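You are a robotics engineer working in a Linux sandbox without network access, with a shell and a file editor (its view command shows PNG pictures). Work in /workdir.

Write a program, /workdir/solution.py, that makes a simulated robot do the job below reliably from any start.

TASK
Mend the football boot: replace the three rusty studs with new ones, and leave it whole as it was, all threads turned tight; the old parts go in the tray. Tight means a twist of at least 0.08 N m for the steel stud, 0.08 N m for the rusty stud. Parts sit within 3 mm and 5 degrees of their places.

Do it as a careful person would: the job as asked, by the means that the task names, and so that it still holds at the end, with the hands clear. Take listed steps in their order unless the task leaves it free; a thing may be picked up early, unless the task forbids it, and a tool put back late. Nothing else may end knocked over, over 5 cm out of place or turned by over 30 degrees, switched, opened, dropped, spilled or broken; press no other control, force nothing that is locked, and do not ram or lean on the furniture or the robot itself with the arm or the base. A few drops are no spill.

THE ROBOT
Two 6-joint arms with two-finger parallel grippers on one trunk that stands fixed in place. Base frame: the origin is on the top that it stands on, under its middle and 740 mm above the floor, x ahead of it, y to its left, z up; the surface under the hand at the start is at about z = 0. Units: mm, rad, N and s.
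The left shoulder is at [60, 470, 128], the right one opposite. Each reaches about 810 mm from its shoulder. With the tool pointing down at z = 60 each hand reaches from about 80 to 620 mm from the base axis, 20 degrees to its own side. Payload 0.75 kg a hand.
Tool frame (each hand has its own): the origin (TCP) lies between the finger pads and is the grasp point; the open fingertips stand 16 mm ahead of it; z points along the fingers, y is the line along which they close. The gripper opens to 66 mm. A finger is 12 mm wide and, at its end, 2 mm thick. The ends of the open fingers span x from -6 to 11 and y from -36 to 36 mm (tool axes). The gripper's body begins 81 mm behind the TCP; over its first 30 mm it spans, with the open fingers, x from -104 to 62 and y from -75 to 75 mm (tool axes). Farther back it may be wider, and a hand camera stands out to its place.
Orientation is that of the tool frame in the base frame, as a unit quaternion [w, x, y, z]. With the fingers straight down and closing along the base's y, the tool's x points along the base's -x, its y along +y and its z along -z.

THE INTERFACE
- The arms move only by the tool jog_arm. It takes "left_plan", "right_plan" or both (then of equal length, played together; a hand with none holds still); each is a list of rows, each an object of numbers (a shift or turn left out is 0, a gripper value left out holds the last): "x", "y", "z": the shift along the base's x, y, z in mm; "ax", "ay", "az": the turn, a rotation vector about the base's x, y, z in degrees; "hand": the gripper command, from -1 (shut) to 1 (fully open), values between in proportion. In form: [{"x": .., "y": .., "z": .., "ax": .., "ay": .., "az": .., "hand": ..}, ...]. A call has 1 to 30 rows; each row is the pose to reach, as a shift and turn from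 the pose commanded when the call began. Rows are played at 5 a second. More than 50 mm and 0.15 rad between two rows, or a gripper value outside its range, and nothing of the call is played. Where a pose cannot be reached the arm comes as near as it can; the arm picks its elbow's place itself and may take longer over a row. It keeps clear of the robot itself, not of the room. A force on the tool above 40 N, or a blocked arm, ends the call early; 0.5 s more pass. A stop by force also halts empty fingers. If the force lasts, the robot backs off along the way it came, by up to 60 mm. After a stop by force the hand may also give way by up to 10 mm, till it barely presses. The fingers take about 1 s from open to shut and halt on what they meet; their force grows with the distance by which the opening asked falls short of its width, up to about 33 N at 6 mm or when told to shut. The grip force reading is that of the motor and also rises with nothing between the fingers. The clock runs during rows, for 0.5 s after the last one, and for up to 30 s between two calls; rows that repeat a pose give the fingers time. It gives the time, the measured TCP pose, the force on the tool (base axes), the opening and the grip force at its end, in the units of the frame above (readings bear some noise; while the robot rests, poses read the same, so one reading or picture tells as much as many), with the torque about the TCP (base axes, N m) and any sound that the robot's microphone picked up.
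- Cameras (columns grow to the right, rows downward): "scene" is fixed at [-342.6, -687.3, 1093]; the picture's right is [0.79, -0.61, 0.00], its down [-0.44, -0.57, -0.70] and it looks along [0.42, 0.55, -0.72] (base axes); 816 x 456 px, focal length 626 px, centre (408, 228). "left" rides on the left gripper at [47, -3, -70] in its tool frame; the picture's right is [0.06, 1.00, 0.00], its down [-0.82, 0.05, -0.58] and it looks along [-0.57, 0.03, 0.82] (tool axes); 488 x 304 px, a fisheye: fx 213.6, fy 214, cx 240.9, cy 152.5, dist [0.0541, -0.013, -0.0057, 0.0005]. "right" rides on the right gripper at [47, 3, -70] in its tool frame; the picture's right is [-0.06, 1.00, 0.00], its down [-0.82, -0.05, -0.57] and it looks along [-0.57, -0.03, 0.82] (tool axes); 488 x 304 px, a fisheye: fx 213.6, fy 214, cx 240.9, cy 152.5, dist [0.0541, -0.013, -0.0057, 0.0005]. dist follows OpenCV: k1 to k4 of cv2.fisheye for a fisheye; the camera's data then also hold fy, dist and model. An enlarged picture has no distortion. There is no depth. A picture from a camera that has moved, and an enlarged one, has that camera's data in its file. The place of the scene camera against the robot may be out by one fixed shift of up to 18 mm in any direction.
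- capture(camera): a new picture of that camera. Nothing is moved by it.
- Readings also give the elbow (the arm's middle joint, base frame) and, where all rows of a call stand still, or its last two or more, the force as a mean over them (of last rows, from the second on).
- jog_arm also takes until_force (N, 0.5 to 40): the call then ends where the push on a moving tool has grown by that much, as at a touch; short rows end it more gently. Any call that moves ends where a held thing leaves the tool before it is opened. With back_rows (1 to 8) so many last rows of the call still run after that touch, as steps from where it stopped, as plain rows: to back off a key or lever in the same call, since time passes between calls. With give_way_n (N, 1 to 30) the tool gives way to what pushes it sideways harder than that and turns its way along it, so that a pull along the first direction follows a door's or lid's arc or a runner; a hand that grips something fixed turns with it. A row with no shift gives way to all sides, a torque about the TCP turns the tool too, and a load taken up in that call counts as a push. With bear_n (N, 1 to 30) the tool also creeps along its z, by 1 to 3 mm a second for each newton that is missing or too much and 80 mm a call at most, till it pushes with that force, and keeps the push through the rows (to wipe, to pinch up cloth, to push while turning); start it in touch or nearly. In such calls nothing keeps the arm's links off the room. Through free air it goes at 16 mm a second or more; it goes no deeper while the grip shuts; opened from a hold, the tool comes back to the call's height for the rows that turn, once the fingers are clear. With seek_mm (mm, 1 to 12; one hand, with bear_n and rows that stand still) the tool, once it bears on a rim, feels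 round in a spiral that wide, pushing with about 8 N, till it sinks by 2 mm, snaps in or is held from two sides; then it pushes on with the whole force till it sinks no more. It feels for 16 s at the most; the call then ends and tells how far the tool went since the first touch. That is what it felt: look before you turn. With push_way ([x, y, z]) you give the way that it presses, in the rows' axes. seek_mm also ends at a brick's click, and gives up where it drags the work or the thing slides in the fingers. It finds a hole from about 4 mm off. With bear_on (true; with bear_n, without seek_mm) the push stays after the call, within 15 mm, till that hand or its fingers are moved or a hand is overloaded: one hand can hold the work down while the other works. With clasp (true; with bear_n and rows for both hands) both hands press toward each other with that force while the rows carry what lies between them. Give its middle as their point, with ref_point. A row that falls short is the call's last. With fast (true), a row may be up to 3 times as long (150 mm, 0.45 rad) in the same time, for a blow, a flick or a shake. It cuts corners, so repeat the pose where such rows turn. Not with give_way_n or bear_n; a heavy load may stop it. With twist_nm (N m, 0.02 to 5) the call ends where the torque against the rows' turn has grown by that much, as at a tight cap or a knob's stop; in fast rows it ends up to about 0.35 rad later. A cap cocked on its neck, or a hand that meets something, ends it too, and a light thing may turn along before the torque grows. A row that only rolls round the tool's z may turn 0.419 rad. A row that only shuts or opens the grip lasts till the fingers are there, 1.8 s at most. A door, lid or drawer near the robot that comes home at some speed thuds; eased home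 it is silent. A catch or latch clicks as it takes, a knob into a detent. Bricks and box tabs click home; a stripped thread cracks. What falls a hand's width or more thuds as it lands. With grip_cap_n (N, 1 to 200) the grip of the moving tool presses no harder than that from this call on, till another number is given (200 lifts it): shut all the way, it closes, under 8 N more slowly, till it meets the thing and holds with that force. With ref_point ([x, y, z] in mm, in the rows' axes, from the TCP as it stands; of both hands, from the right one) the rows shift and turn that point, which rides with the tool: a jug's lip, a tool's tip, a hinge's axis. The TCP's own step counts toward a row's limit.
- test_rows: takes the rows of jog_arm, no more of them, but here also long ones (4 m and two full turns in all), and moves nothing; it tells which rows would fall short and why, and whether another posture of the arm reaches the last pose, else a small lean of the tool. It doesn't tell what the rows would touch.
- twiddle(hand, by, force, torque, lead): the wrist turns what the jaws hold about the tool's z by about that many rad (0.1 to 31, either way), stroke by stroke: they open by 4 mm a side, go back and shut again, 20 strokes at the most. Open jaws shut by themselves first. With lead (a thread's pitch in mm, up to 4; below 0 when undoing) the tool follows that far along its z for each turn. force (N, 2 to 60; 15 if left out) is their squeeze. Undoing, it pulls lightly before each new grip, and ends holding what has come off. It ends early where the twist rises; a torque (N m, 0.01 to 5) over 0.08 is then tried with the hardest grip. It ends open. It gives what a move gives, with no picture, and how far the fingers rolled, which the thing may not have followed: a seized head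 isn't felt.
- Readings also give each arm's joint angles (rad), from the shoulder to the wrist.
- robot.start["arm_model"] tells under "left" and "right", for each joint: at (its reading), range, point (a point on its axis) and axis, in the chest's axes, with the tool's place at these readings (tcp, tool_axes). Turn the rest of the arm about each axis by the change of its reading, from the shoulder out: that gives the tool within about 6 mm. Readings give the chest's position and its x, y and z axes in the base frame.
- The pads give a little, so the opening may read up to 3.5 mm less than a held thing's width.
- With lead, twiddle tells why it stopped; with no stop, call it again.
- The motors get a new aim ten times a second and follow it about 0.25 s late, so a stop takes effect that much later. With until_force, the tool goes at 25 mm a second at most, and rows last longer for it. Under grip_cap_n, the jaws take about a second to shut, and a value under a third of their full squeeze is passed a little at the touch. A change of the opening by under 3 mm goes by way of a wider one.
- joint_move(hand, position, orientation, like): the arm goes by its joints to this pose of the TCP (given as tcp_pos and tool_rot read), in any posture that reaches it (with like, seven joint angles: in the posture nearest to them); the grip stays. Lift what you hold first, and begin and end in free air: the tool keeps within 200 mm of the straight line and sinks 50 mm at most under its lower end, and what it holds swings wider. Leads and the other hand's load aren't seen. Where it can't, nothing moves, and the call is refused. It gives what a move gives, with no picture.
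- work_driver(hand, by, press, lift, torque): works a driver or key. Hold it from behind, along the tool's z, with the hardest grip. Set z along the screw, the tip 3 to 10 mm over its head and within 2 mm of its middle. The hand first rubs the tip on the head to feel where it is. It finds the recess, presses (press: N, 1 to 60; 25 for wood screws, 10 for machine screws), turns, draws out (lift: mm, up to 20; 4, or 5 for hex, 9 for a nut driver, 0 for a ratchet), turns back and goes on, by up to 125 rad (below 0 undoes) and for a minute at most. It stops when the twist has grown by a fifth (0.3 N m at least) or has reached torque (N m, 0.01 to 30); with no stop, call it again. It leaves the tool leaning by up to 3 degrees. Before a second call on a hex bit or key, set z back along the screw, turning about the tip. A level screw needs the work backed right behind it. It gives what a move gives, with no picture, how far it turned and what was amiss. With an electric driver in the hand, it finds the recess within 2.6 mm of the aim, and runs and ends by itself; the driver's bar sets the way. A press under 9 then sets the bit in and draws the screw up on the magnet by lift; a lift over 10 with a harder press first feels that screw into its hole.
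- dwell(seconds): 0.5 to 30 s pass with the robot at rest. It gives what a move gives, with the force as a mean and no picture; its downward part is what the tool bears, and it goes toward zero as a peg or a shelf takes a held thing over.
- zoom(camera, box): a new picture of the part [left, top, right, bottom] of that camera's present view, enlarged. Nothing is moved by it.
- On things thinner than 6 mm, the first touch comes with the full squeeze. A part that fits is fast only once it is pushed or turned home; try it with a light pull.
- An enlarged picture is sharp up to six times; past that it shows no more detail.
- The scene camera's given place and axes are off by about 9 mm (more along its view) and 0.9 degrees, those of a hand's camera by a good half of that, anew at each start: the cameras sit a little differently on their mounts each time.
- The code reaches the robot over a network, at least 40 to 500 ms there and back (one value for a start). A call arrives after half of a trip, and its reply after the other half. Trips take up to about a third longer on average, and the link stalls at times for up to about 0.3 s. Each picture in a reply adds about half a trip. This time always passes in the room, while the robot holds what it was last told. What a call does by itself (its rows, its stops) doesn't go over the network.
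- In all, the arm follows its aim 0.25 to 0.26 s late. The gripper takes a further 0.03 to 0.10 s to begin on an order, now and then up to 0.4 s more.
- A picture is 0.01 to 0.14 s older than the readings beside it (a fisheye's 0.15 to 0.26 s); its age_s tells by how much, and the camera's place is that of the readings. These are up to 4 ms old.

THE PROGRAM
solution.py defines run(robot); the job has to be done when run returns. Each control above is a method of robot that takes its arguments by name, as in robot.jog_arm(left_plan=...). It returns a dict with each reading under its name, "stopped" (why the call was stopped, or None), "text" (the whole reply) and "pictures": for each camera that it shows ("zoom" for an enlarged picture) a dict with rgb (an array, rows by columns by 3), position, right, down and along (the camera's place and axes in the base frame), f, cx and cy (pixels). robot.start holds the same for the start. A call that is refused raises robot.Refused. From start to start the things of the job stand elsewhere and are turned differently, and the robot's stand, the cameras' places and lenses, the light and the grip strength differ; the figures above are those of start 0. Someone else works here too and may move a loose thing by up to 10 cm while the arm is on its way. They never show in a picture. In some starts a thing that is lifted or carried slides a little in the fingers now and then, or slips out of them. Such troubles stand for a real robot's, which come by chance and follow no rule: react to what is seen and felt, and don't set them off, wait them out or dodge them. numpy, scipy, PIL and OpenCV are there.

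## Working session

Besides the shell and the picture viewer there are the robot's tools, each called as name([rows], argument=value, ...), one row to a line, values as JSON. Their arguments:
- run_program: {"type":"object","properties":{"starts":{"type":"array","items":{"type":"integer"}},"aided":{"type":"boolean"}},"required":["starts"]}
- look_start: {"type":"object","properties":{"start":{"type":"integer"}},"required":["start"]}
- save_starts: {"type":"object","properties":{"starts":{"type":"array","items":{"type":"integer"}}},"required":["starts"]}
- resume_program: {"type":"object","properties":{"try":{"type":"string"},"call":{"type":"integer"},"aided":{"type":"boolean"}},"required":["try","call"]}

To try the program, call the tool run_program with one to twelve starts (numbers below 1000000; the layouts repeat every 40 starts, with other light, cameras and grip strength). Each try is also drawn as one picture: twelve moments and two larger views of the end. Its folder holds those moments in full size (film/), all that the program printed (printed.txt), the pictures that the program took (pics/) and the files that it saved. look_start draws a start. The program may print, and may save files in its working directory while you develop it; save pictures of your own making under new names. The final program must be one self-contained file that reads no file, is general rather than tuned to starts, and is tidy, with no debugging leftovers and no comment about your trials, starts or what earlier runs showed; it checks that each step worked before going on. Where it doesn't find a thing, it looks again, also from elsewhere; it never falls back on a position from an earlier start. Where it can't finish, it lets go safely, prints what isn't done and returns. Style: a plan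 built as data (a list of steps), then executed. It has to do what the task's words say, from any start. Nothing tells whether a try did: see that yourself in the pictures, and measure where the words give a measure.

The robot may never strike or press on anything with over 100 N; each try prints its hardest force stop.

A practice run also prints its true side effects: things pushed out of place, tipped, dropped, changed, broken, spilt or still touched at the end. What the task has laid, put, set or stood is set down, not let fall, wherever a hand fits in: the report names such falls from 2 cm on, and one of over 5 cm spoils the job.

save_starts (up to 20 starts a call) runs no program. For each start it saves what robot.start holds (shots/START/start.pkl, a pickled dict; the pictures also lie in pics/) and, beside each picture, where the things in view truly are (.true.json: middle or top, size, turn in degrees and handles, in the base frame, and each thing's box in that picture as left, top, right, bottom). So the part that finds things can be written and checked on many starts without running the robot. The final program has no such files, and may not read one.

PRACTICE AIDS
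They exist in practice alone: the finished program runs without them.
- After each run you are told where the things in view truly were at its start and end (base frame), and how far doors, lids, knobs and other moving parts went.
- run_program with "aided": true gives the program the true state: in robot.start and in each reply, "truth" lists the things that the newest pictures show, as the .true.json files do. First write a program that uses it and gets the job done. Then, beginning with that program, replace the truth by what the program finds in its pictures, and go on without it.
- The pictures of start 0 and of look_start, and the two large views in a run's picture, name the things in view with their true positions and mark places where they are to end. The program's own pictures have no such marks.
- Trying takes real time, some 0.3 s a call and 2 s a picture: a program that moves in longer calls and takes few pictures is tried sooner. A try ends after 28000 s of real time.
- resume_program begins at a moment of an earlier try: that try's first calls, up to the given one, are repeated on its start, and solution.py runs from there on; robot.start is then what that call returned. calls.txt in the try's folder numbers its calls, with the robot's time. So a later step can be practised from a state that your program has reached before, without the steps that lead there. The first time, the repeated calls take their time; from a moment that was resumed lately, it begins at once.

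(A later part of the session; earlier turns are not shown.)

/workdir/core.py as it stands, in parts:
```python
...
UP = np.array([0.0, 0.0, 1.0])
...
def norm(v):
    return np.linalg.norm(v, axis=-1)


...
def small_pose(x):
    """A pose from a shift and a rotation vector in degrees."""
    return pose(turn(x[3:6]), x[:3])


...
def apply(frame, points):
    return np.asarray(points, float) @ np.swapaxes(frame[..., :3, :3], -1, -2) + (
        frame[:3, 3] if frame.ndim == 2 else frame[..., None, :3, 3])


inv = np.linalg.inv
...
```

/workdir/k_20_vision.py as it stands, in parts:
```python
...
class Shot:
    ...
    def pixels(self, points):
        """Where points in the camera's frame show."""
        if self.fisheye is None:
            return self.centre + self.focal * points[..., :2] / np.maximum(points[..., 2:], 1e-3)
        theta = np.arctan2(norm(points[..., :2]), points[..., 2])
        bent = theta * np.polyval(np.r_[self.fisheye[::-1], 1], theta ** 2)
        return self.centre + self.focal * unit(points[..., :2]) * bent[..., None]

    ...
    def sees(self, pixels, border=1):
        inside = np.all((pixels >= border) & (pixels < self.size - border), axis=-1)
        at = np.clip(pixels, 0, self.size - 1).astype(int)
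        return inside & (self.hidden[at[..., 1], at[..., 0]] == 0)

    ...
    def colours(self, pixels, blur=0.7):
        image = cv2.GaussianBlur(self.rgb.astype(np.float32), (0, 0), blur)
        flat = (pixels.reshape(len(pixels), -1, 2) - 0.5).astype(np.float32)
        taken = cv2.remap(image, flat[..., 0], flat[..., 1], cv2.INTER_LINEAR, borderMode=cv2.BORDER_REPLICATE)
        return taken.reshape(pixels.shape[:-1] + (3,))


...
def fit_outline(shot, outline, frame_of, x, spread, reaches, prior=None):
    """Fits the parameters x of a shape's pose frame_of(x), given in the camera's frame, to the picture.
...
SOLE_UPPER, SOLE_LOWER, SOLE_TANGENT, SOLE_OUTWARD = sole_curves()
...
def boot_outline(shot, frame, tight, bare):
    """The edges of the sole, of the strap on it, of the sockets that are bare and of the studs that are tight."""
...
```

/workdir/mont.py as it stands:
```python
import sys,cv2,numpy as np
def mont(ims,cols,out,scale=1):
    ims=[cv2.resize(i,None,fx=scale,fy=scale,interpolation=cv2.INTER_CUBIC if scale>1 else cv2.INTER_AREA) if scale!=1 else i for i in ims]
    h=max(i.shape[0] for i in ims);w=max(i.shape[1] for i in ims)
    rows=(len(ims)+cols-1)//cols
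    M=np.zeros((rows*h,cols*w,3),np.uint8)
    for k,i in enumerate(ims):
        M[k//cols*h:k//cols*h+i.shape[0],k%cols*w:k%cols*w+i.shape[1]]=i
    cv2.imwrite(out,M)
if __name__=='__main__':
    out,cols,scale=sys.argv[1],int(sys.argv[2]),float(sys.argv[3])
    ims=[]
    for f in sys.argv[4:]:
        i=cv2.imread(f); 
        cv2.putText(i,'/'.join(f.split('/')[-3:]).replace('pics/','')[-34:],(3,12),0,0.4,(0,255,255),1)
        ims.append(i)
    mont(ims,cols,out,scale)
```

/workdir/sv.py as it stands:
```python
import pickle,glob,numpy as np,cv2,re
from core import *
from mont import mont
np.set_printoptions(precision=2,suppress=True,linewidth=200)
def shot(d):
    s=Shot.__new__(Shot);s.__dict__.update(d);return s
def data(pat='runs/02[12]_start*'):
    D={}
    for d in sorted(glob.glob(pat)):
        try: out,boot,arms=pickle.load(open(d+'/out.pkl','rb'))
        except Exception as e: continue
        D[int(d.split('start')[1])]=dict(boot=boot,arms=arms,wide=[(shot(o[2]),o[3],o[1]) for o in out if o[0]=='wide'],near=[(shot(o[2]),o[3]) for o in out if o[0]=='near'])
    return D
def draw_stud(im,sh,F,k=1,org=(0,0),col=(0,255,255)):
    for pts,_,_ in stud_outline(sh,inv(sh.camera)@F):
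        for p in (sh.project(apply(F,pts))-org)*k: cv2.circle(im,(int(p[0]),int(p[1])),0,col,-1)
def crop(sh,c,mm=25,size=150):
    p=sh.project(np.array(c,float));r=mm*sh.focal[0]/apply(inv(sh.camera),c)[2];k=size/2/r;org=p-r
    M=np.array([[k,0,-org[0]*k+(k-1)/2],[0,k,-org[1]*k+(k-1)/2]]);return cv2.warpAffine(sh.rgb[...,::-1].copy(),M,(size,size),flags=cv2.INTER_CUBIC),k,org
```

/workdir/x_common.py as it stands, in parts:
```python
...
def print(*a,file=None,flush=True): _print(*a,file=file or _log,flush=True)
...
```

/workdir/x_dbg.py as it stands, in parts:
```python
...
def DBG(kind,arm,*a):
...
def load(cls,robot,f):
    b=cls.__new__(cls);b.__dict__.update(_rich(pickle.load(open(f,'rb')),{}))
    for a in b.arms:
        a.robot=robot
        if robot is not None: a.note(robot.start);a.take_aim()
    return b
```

```bash
cd /workdir && cut -c1-200 runs/025_start2/log.txt | head -120
```

```text
13 t20 r fix #1 0.94 [ 8.7  0.9 -2.5  0.2  2.6  0.4] [1.58, 0.94, 0.5, 0.21, 0.36, 0.07]
16 t28 r fix #2 0.94 [ 1.7  0.   0.5 -0.8  0.5  0. ] [1.46, 0.92, 1.0, 0.2, 0.36, 0.1]
18 t34 r fix #3 0.94 [ 0.2  1.9  2.  -0.4  0.1  0.1] [1.22, 0.7, 0.74, 0.16, 0.3, 0.09]
20 t36 r fix #4 0.93 [ 1.1  0.4 -0.3  0.2  0.2  0.3] [1.19, 0.48, 0.79, 0.15, 0.29, 0.07]
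24 t49 l fix #5 0.94 [13.7  1.4 -2.8  2.2 -3.5 -0.4] [1.46, 0.92, 0.51, 0.2, 0.33, 0.07]
27 t56 l fix #6 0.91 [ 1.7  2.2  0.2  0.1  0.3 -0.1] [1.33, 0.93, 0.92, 0.2, 0.33, 0.1]
29 t60 l fix #7 0.92 [-1.1 -2.5  0.4  0.8 -0.   0.3] [1.36, 0.91, 0.92, 0.21, 0.33, 0.1]
31 t63 l fix #8 0.91 [ 2.2 -0.9 -0.1 -0.1  0.5 -0.3] [1.23, 0.49, 0.8, 0.15, 0.3, 0.06]
36 t71 l stud #9 0.60 [280.5  -2.9   9.4] tilt 90.0 []
41 t83 r stud #10 0.87 [ 122.3 -160.5   12. ] tilt 0.1 [('s', [122.0, -163.0, 13.0], -22.0, 0)]
44 t86 r stud #11 0.97 [131.5 -73.   14.1] tilt 0.0 [('s', [132.0, -79.0, 13.0], 132.0, 0)]
48 t90 r stud #12 0.96 [ 185.  -379.3   14.8] tilt 0.0 [('s', [183.0, -385.0, 13.0], 41.0, 0)]
51 t93 r stud #13 0.59 [276.2 -17.8   8.9] tilt 90.0 []
SAVED s0 53
[(array([ 122.3, -160.5,   12. ]), False), (array([131.5, -73. ,  14.1]), False), (array([ 185. , -379.3,   14.8]), False)] [243.6 289.5] [ 257.8 -263. ] [ 367.7 -295.6]
56 t103 r fix #14 0.91 [ 1.2 -0.7 -0.3 -0.2  0.1 -0.3] [0.84, 0.57, 0.33, 0.24, 0.33, 0.14]
60 t108 r at gripped [-0.   0.4 -0.6] q7 2.80 w 17.5 F [0.1 4.1 3.2] Mz -0.03 [('r', [213.0, -25.0, 164.0], -90.0, 0)]
64 t117 r at gripped [ 0.2 -1.  -0.8] q7 2.80 w 17.5 F [-0.2  1.9 -0.4] Mz -0.00 [('r', [213.0, -25.0, 165.0], -130.0, 0)]
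69 t127 r at gripped [0.  1.8 0.7] q7 2.80 w 17.5 F [ 0.2 -0.4 -0.1] Mz -0.03 [('r', [213.0, -25.0, 166.0], -169.0, 0)]
74 t136 r at gripped [ 0.2 -0.6  0.6] q7 2.80 w 17.5 F [1.4 5.  1.3] Mz 0.05 [('r', [213.0, -25.0, 166.0], 151.0, 0)]
81 t149 r at gripped [ 0.2 -0.1  0.2] q7 2.80 w 17.5 F [ 0.7  2.2 -0.6] Mz 0.01 [('r', [213.0, -25.0, 167.0], 109.0, 0)]
86 t159 r at gripped [-0.  -0.1 -2.2] q7 2.81 w 17.9 F [1.4 3.7 3.2] Mz -0.01 [('r', [213.0, -25.0, 168.0], 70.0, 0)]
88 t164 r at pulled [ 0.  -0.2  0.1] q7 -2.79 w 17.9 F [  0.6   1.9 -17.2] Mz -0.02 [('r', [213.0, -25.0, 169.0], 31.0, 0)]
92 t170 r at gripped [ 0.  -0.2 -0.9] q7 2.81 w 17.9 F [ 0.3 -0.9 -0.4] Mz -0.05 [('r', [213.0, -25.0, 169.0], 31.0, 0)]
94 t175 r at pulled [ 0.  -0.3  7.7] q7 -2.78 w 17.9 F [-0.9 -1.6 -2.4] Mz 0.00 [('r', [213.0, -25.0, 177.0], -9.0, 1)]
96 t176 r held #15 0.75 [211.6 -21.8 196.4] tilt 0.6 band [-0.1 -0.4 11. ] slant -0.1 side -0.0 [('r', [213.0, -25.0, 197.0], -9.0, 1)]
SAVED s1 96
99 t184 r held #16 0.82 [211.4 -21.5 202.3] tilt 0.5 band [-0.1 -0.3 10.9] slant -0.1 side -0.2 [('r', [211.0, -26.0, 203.0], 121.0, 1)]
100 t184 r fix #17 0.84 [ 0.6 -0.1  0.2 -0.2  1.2  0.1] [0.93, 1.19, 0.69, 0.51, 0.42, 0.13]
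105 t190 r at above [-0.2 -0.5  0.2] q7 1.24 w 17.9 F [-0.6 -0.7 -2.1] Mz -0.03 [('r', [212.0, -25.0, 179.0], 125.0, 1)]
106 t190 r held #18 0.70 [211.4 -21.1 178.6] tilt 0.9 band [ 0.6 -0.3 13.4] slant -0.0 side 0.2 [('r', [212.0, -25.0, 179.0], 125.0, 1)]
107 t190 r fix #19 0.89 [1.  0.6 0.8 0.1 1.4 0.2] [0.88, 1.18, 0.82, 0.6, 0.49, 0.16]
115 t197 r at above [0.6 0.4 0.2] q7 1.24 w 17.9 F [ 1.   0.6 -0.9] Mz -0.01 [('r', [213.0, -25.0, 173.0], 125.0, 2)]
116 t199 r at pressed [0.7 0.6 0.9] q7 1.25 w 17.9 F [1.  3.8 9.8] Mz -0.00 [('r', [213.0, -25.0, 169.0], 125.0, 0)]
117 t199 r held #20 0.70 [213.1 -20.2 168.9] tilt 0.2 band [ 0.4 -0.2 13.7] slant 1.6 side 0.4 [('r', [213.0, -25.0, 169.0], 125.0, 0)]
118 t199 r fix #21 0.95 [-0.4 -0.6 -0.5  0.3 -0.1 -0.1] [0.75, 1.24, 0.77, 0.68, 0.46, 0.19]
118 t199 r off [ 0.1  0.  -0.6]
120 t201 r at released [ 0.4  0.  -3.2] q7 1.25 w 32.5 F [-0.2 -0.1  0.6] Mz -0.00 [('r', [213.0, -25.0, 169.0], 125.0, 0)]
121 t203 r at backed [ 0.2 -1.3 35.9] q7 1.25 w 32.5 F [-1.5 -4.7 -2.2] Mz -0.01 []
SAVED s2 121
126 t214 l fix #22 0.80 [ 3.   3.7 -0.3  0.1  0.3  0. ] [0.56, 1.02, 0.76, 0.25, 0.34, 0.24]
129 t217 l at before grip [-0.4  0.4 -0. ] q7 1.52 w 31.9 F [0.3 1.1 0.3] Mz 0.00 [('r', [213.0, -25.0, 169.0], 125.0, 0)]
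130 t218 l at gripped [ 0.1  2.1 -0.2] q7 1.52 w 17.5 F [-1.2  5.3 -0.5] Mz -0.04 [('r', [213.0, -25.0, 169.0], 123.0, 0)]
132 t220 l held #23 0.82 [216.5 -19.7 193. ] tilt 1.4 band [-1.4 -0.1 13.1] slant 28.6 side 0.6 [('r', [213.0, -26.0, 193.0], 123.0, 0)]
134 t221 l held #24 0.80 [211.8 -21.1 198.5] tilt 0.4 band [-1.4 -0.  12.9] slant 28.6 side 0.5 [('r', [208.0, -27.0, 198.0], 142.0, 2)]
135 t221 l fix #25 0.65 [-3.1 -0.5 -0.7 -0.6  0.2 -0.5] [0.73, 0.72, 0.64, 0.28, 0.43, 0.18]
141 t227 l at above [-0.  -0.3 -0.3] q7 1.72 w 17.5 F [ 0.1  1.2 -2.3] Mz 0.04 [('r', [212.0, -26.0, 181.0], 142.0, 1)]
142 t227 l held #26 0.80 [215.  -20.5 179.7] tilt 3.1 band [-2.8 -0.1 14.9] slant 32.1 side 0.6 [('r', [212.0, -26.0, 181.0], 142.0, 1)]
143 t227 l fix #27 0.38 [-5.7  2.6  8.4  1.3  0.9 -0.1] [0.84, 0.99, 0.82, 0.44, 0.57, 0.29]
Traceback (most recent call last):
  File "solution.py", line 1566, in run
    b.put_in(arm,2)
    ~~~~~~~~^^^^^^^
  File "solution.py", line 1403, in put_in
    boot = self.socket_fix(arm, socket)
  File "solution.py", line 1338, in socket_fix
    raise Trouble("the sole was not made out from near")
<run_path>.Trouble: the sole was not made out from near
```

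```bash
cd /workdir && python3 mont.py v/a.png 4 0.98 runs/025_start2/d/0{09,15,18,19,20,21,22,23,25,26,27}*
```

```text
(no output)
```

View /workdir/v/a.png

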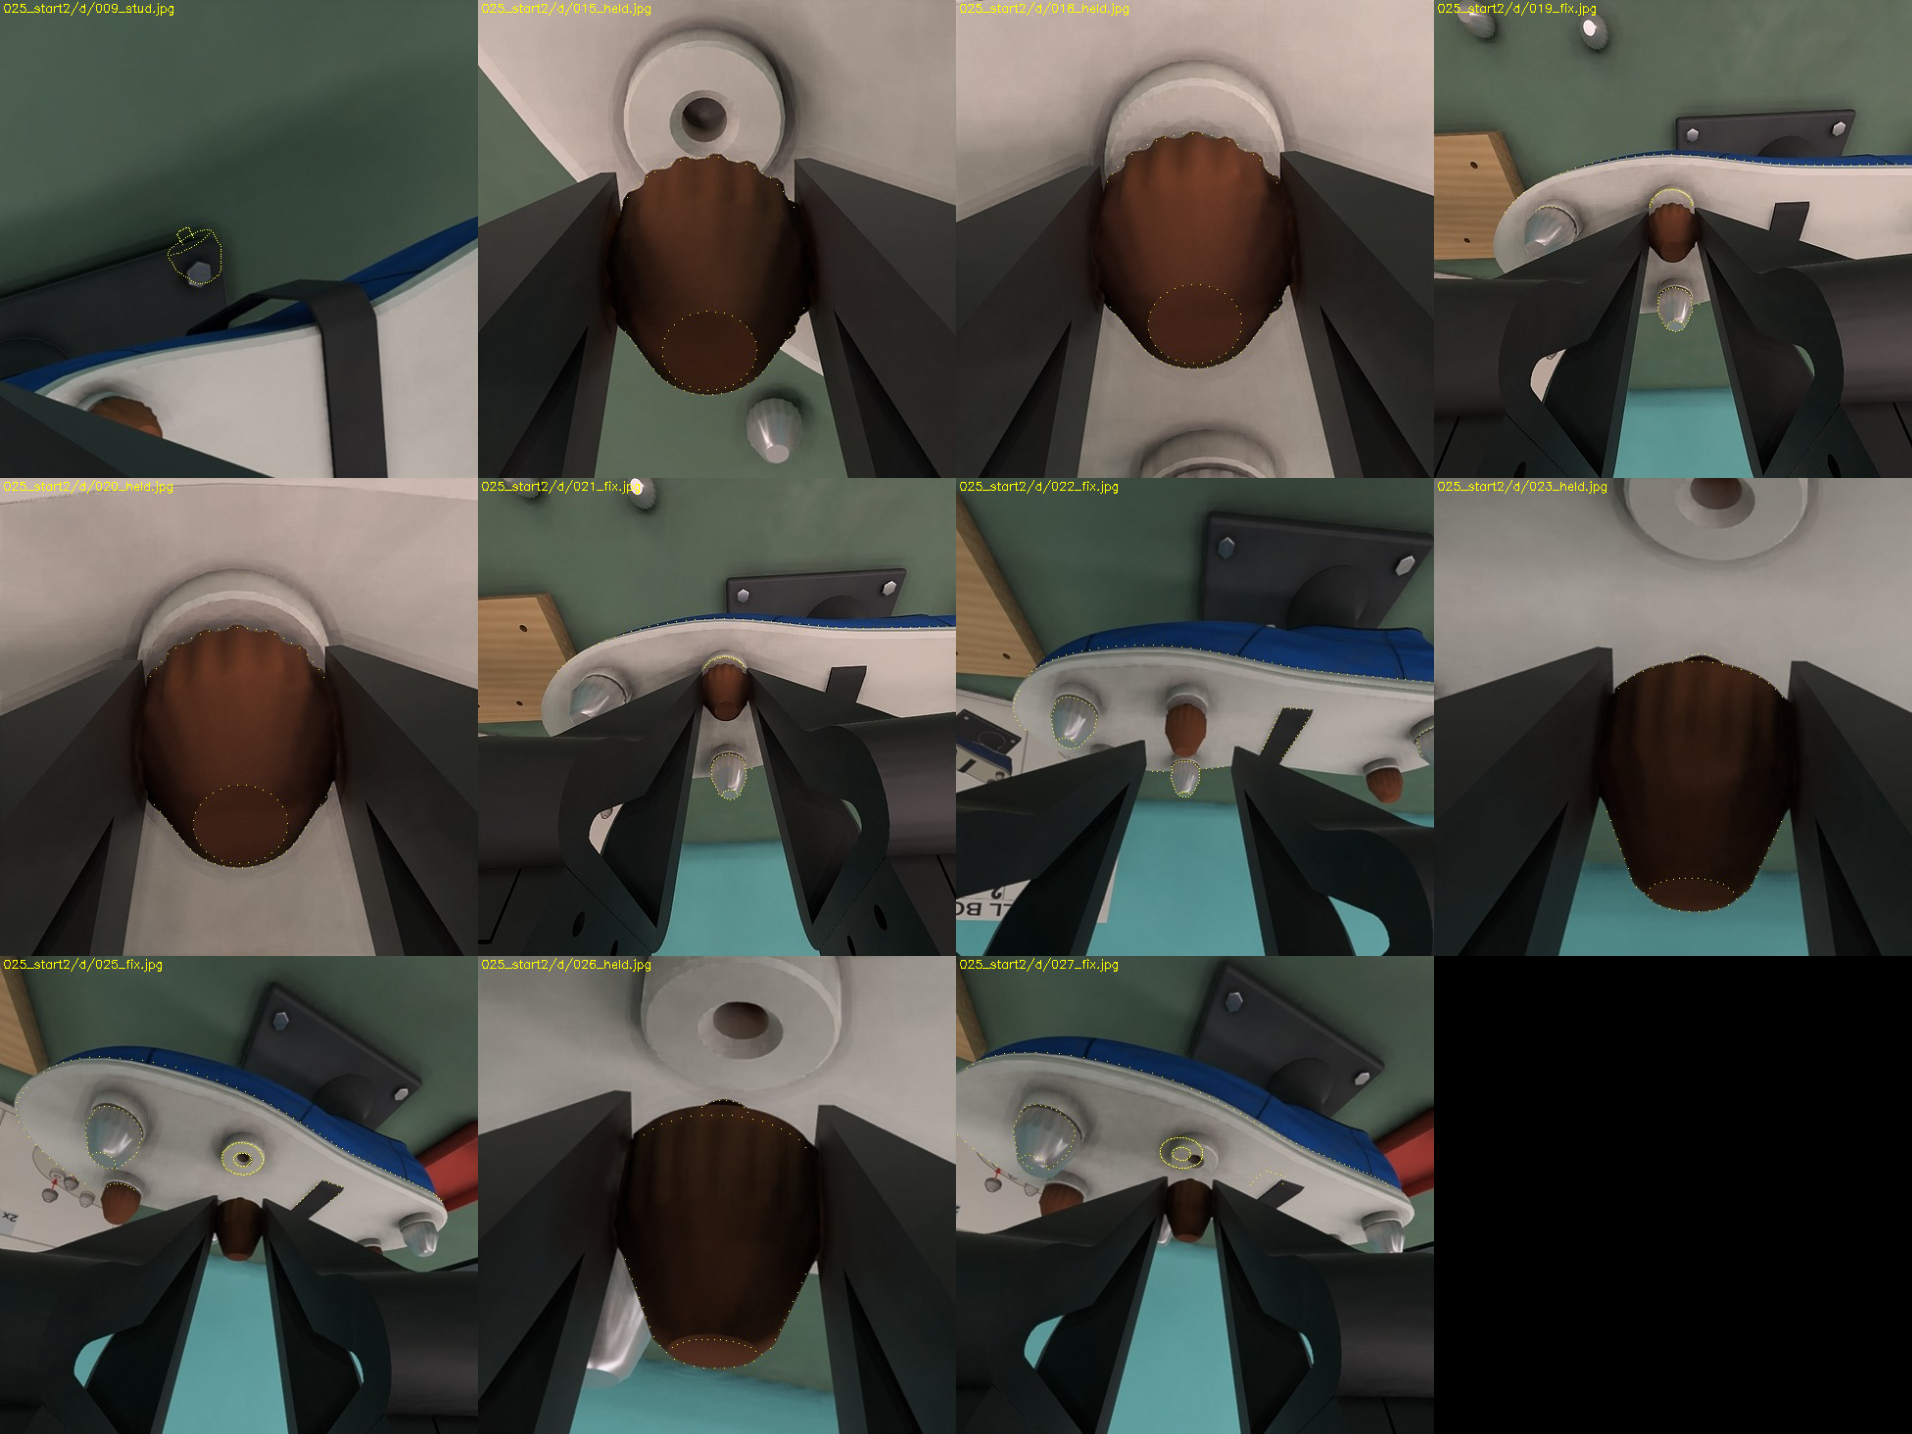

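```bash
cd /workdir
cat > t7.py <<'E'
from sv import *
# oblique views: find white/blue boundary along rim, for hypotheses of lower rim
rows=[];ims=[]
for f in sorted(glob.glob('runs/02[45]*/shots.pkl')):
    for n,kind,d,e in pickle.load(open(f,'rb')):
        if kind!='fix' or n<10: continue
        sh=shot(d);F=inv(e['seen']@e['mount'])
        x,share,_=fit_outline(sh,lambda f:boot_outline(sh,f,e['tight'],e['bare'])[1:],lambda x:F@small_pose(x),np.zeros(6),[2]*3+[.5]*3,(6,3,2))
        if share<.75: continue
        F=F@small_pose(x);eye=inv(F)[:3,3]
        v=eye-SOLE_UPPER;tan=np.sum(v*SOLE_OUTWARD,1)/v[:,2]
        for i in np.flatnonzero(tan>.15):
            zs=np.arange(3,-16,-.1);at=sh.pixels(apply(F,SOLE_UPPER[i]+zs[:,None]*UP))
            if not sh.sees(at,3).all(): continue
            c=sh.colours(at[None])[0].min(1)
            if c[0]<100 or c[-1]>.6*c[0]: continue
            g=np.log(c[:-6]+12)-np.log(c[6:]+12);j=g.argmax();rows.append((i,tan[i],zs[j+3],norm(v[i])))
R=np.array(rows);print(len(R))
for i0 in range(0,150,10):
    r=R[(R[:,0]>=i0)&(R[:,0]<i0+10)&(R[:,3]<200)]
    print(SOLE_UPPER[i0+5,:2].round(),[ '%.1f(%d)'%(np.median(r[m,2]),m.sum()) if m.any() else '-' for lo,hi in((.15,.3),(.3,.5),(.5,.8),(.8,1.2),(1.2,2),(2,9)) for m in [(r[:,1]>lo)&(r[:,1]<hi)]])
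E
python3 t7.py; python3 - <<'E'
import pickle,cv2,numpy as np
from mont import mont
S={n:d for n,k,d,e in pickle.load(open('/workdir/runs/025_start2/shots.pkl','rb'))}
g=lambda im:np.clip((im[...,::-1].astype(float)-60)*1.9,0,255).astype(np.uint8)
mont([cv2.resize(g(S[15]['rgb'][:220,120:340]),(600,600),interpolation=cv2.INTER_CUBIC),cv2.resize(g(S[26]['rgb'][:240,150:390]),(600,600),interpolation=cv2.INTER_CUBIC),cv2.resize(g(S[25]['rgb'][60:300,40:280]),(600,600),interpolation=cv2.INTER_CUBIC)],3,'/workdir/v/a.png')
E
```

```text
435
[  28. -137.] ['-', '-', '-4.5(8)', '-4.8(16)', '-', '-']
[  50. -101.] ['-5.7(16)', '-5.8(8)', '-5.5(13)', '-4.9(1)', '-', '-']
[ 49. -58.] ['-5.1(8)', '-4.8(4)', '-', '-', '-', '-']
[ 38. -17.] ['-5.2(3)', '-7.1(8)', '-8.0(2)', '-', '-4.6(2)', '-']
[32. 26.] ['-7.0(13)', '-5.8(10)', '-8.2(7)', '0.5(2)', '-', '-']
[37. 68.] ['-6.8(34)', '-8.2(9)', '-8.3(17)', '-', '-', '-']
[ 34. 111.] ['-7.0(22)', '-', '-10.0(7)', '-11.2(23)', '-', '-']
[ -0. 134.] ['0.2(3)', '-9.0(3)', '-11.4(7)', '-12.2(12)', '-', '-']
[-34. 110.] ['-', '-', '-', '-', '-', '-']
[-40.  68.] ['-4.0(6)', '-7.2(2)', '-9.5(5)', '-9.2(2)', '-', '-']
[-41.  25.] ['-4.7(27)', '-7.1(3)', '-8.6(7)', '-8.7(3)', '-', '-']
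[-46. -17.] ['-3.5(30)', '-', '-7.5(10)', '-', '-', '-']
[-48. -60.] ['-5.1(20)', '-', '-6.2(10)', '-', '-', '-']
[ -39. -102.] ['-6.7(4)', '-5.4(3)', '-5.8(6)', '-', '-', '-']
[ -12. -136.] ['-2.3(7)', '-0.0(3)', '-4.1(2)', '-', '-', '-']
```

View /workdir/v/a.png

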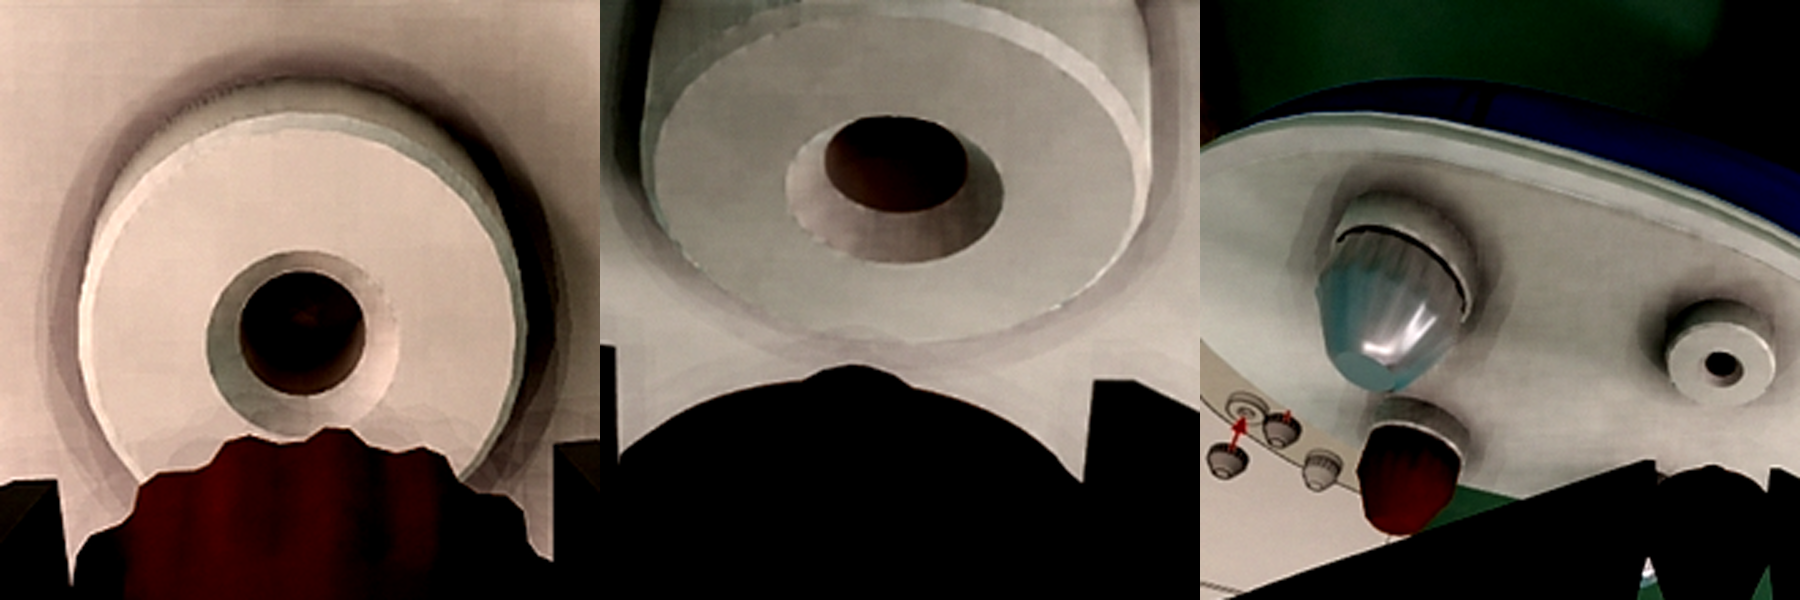

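```bash
cd /workdir && ls && wc -l k_*.py x_*.py
```

```text
__pycache__
ba.py
ba0.pkl
ba1.pkl
ba2.pkl
ba2.py
ba3.py
ba4.py
build.py
core.py
dev.py
err.pkl
err.py
err2.py
err3.py
feas.py
fr.py
fr2.py
fr3.py
k_10_geometry.py
k_20_vision.py
k_30_arm.py
k_40_room.py
k_50_things.py
k_60_look.py
k_70_hands.py
mont.py
ov.py
pics
runs
shots
solution.py
start0
sv.py
t1.py
t2.py
t3.py
t4.py
t5.py
t6.py
t7.py
tab.py
tri.py
tri2.py
v
x_1.py
x_2.py
x_3.py
x_4.py
x_common.py
x_dbg.py
x_err.py
  155 k_10_geometry.py
  273 k_20_vision.py
  203 k_30_arm.py
  221 k_40_room.py
  264 k_50_things.py
  201 k_60_look.py
  171 k_70_hands.py
   13 x_1.py
   13 x_2.py
   16 x_3.py
   16 x_4.py
   59 x_common.py
   66 x_dbg.py
   18 x_err.py
 1689 total
```

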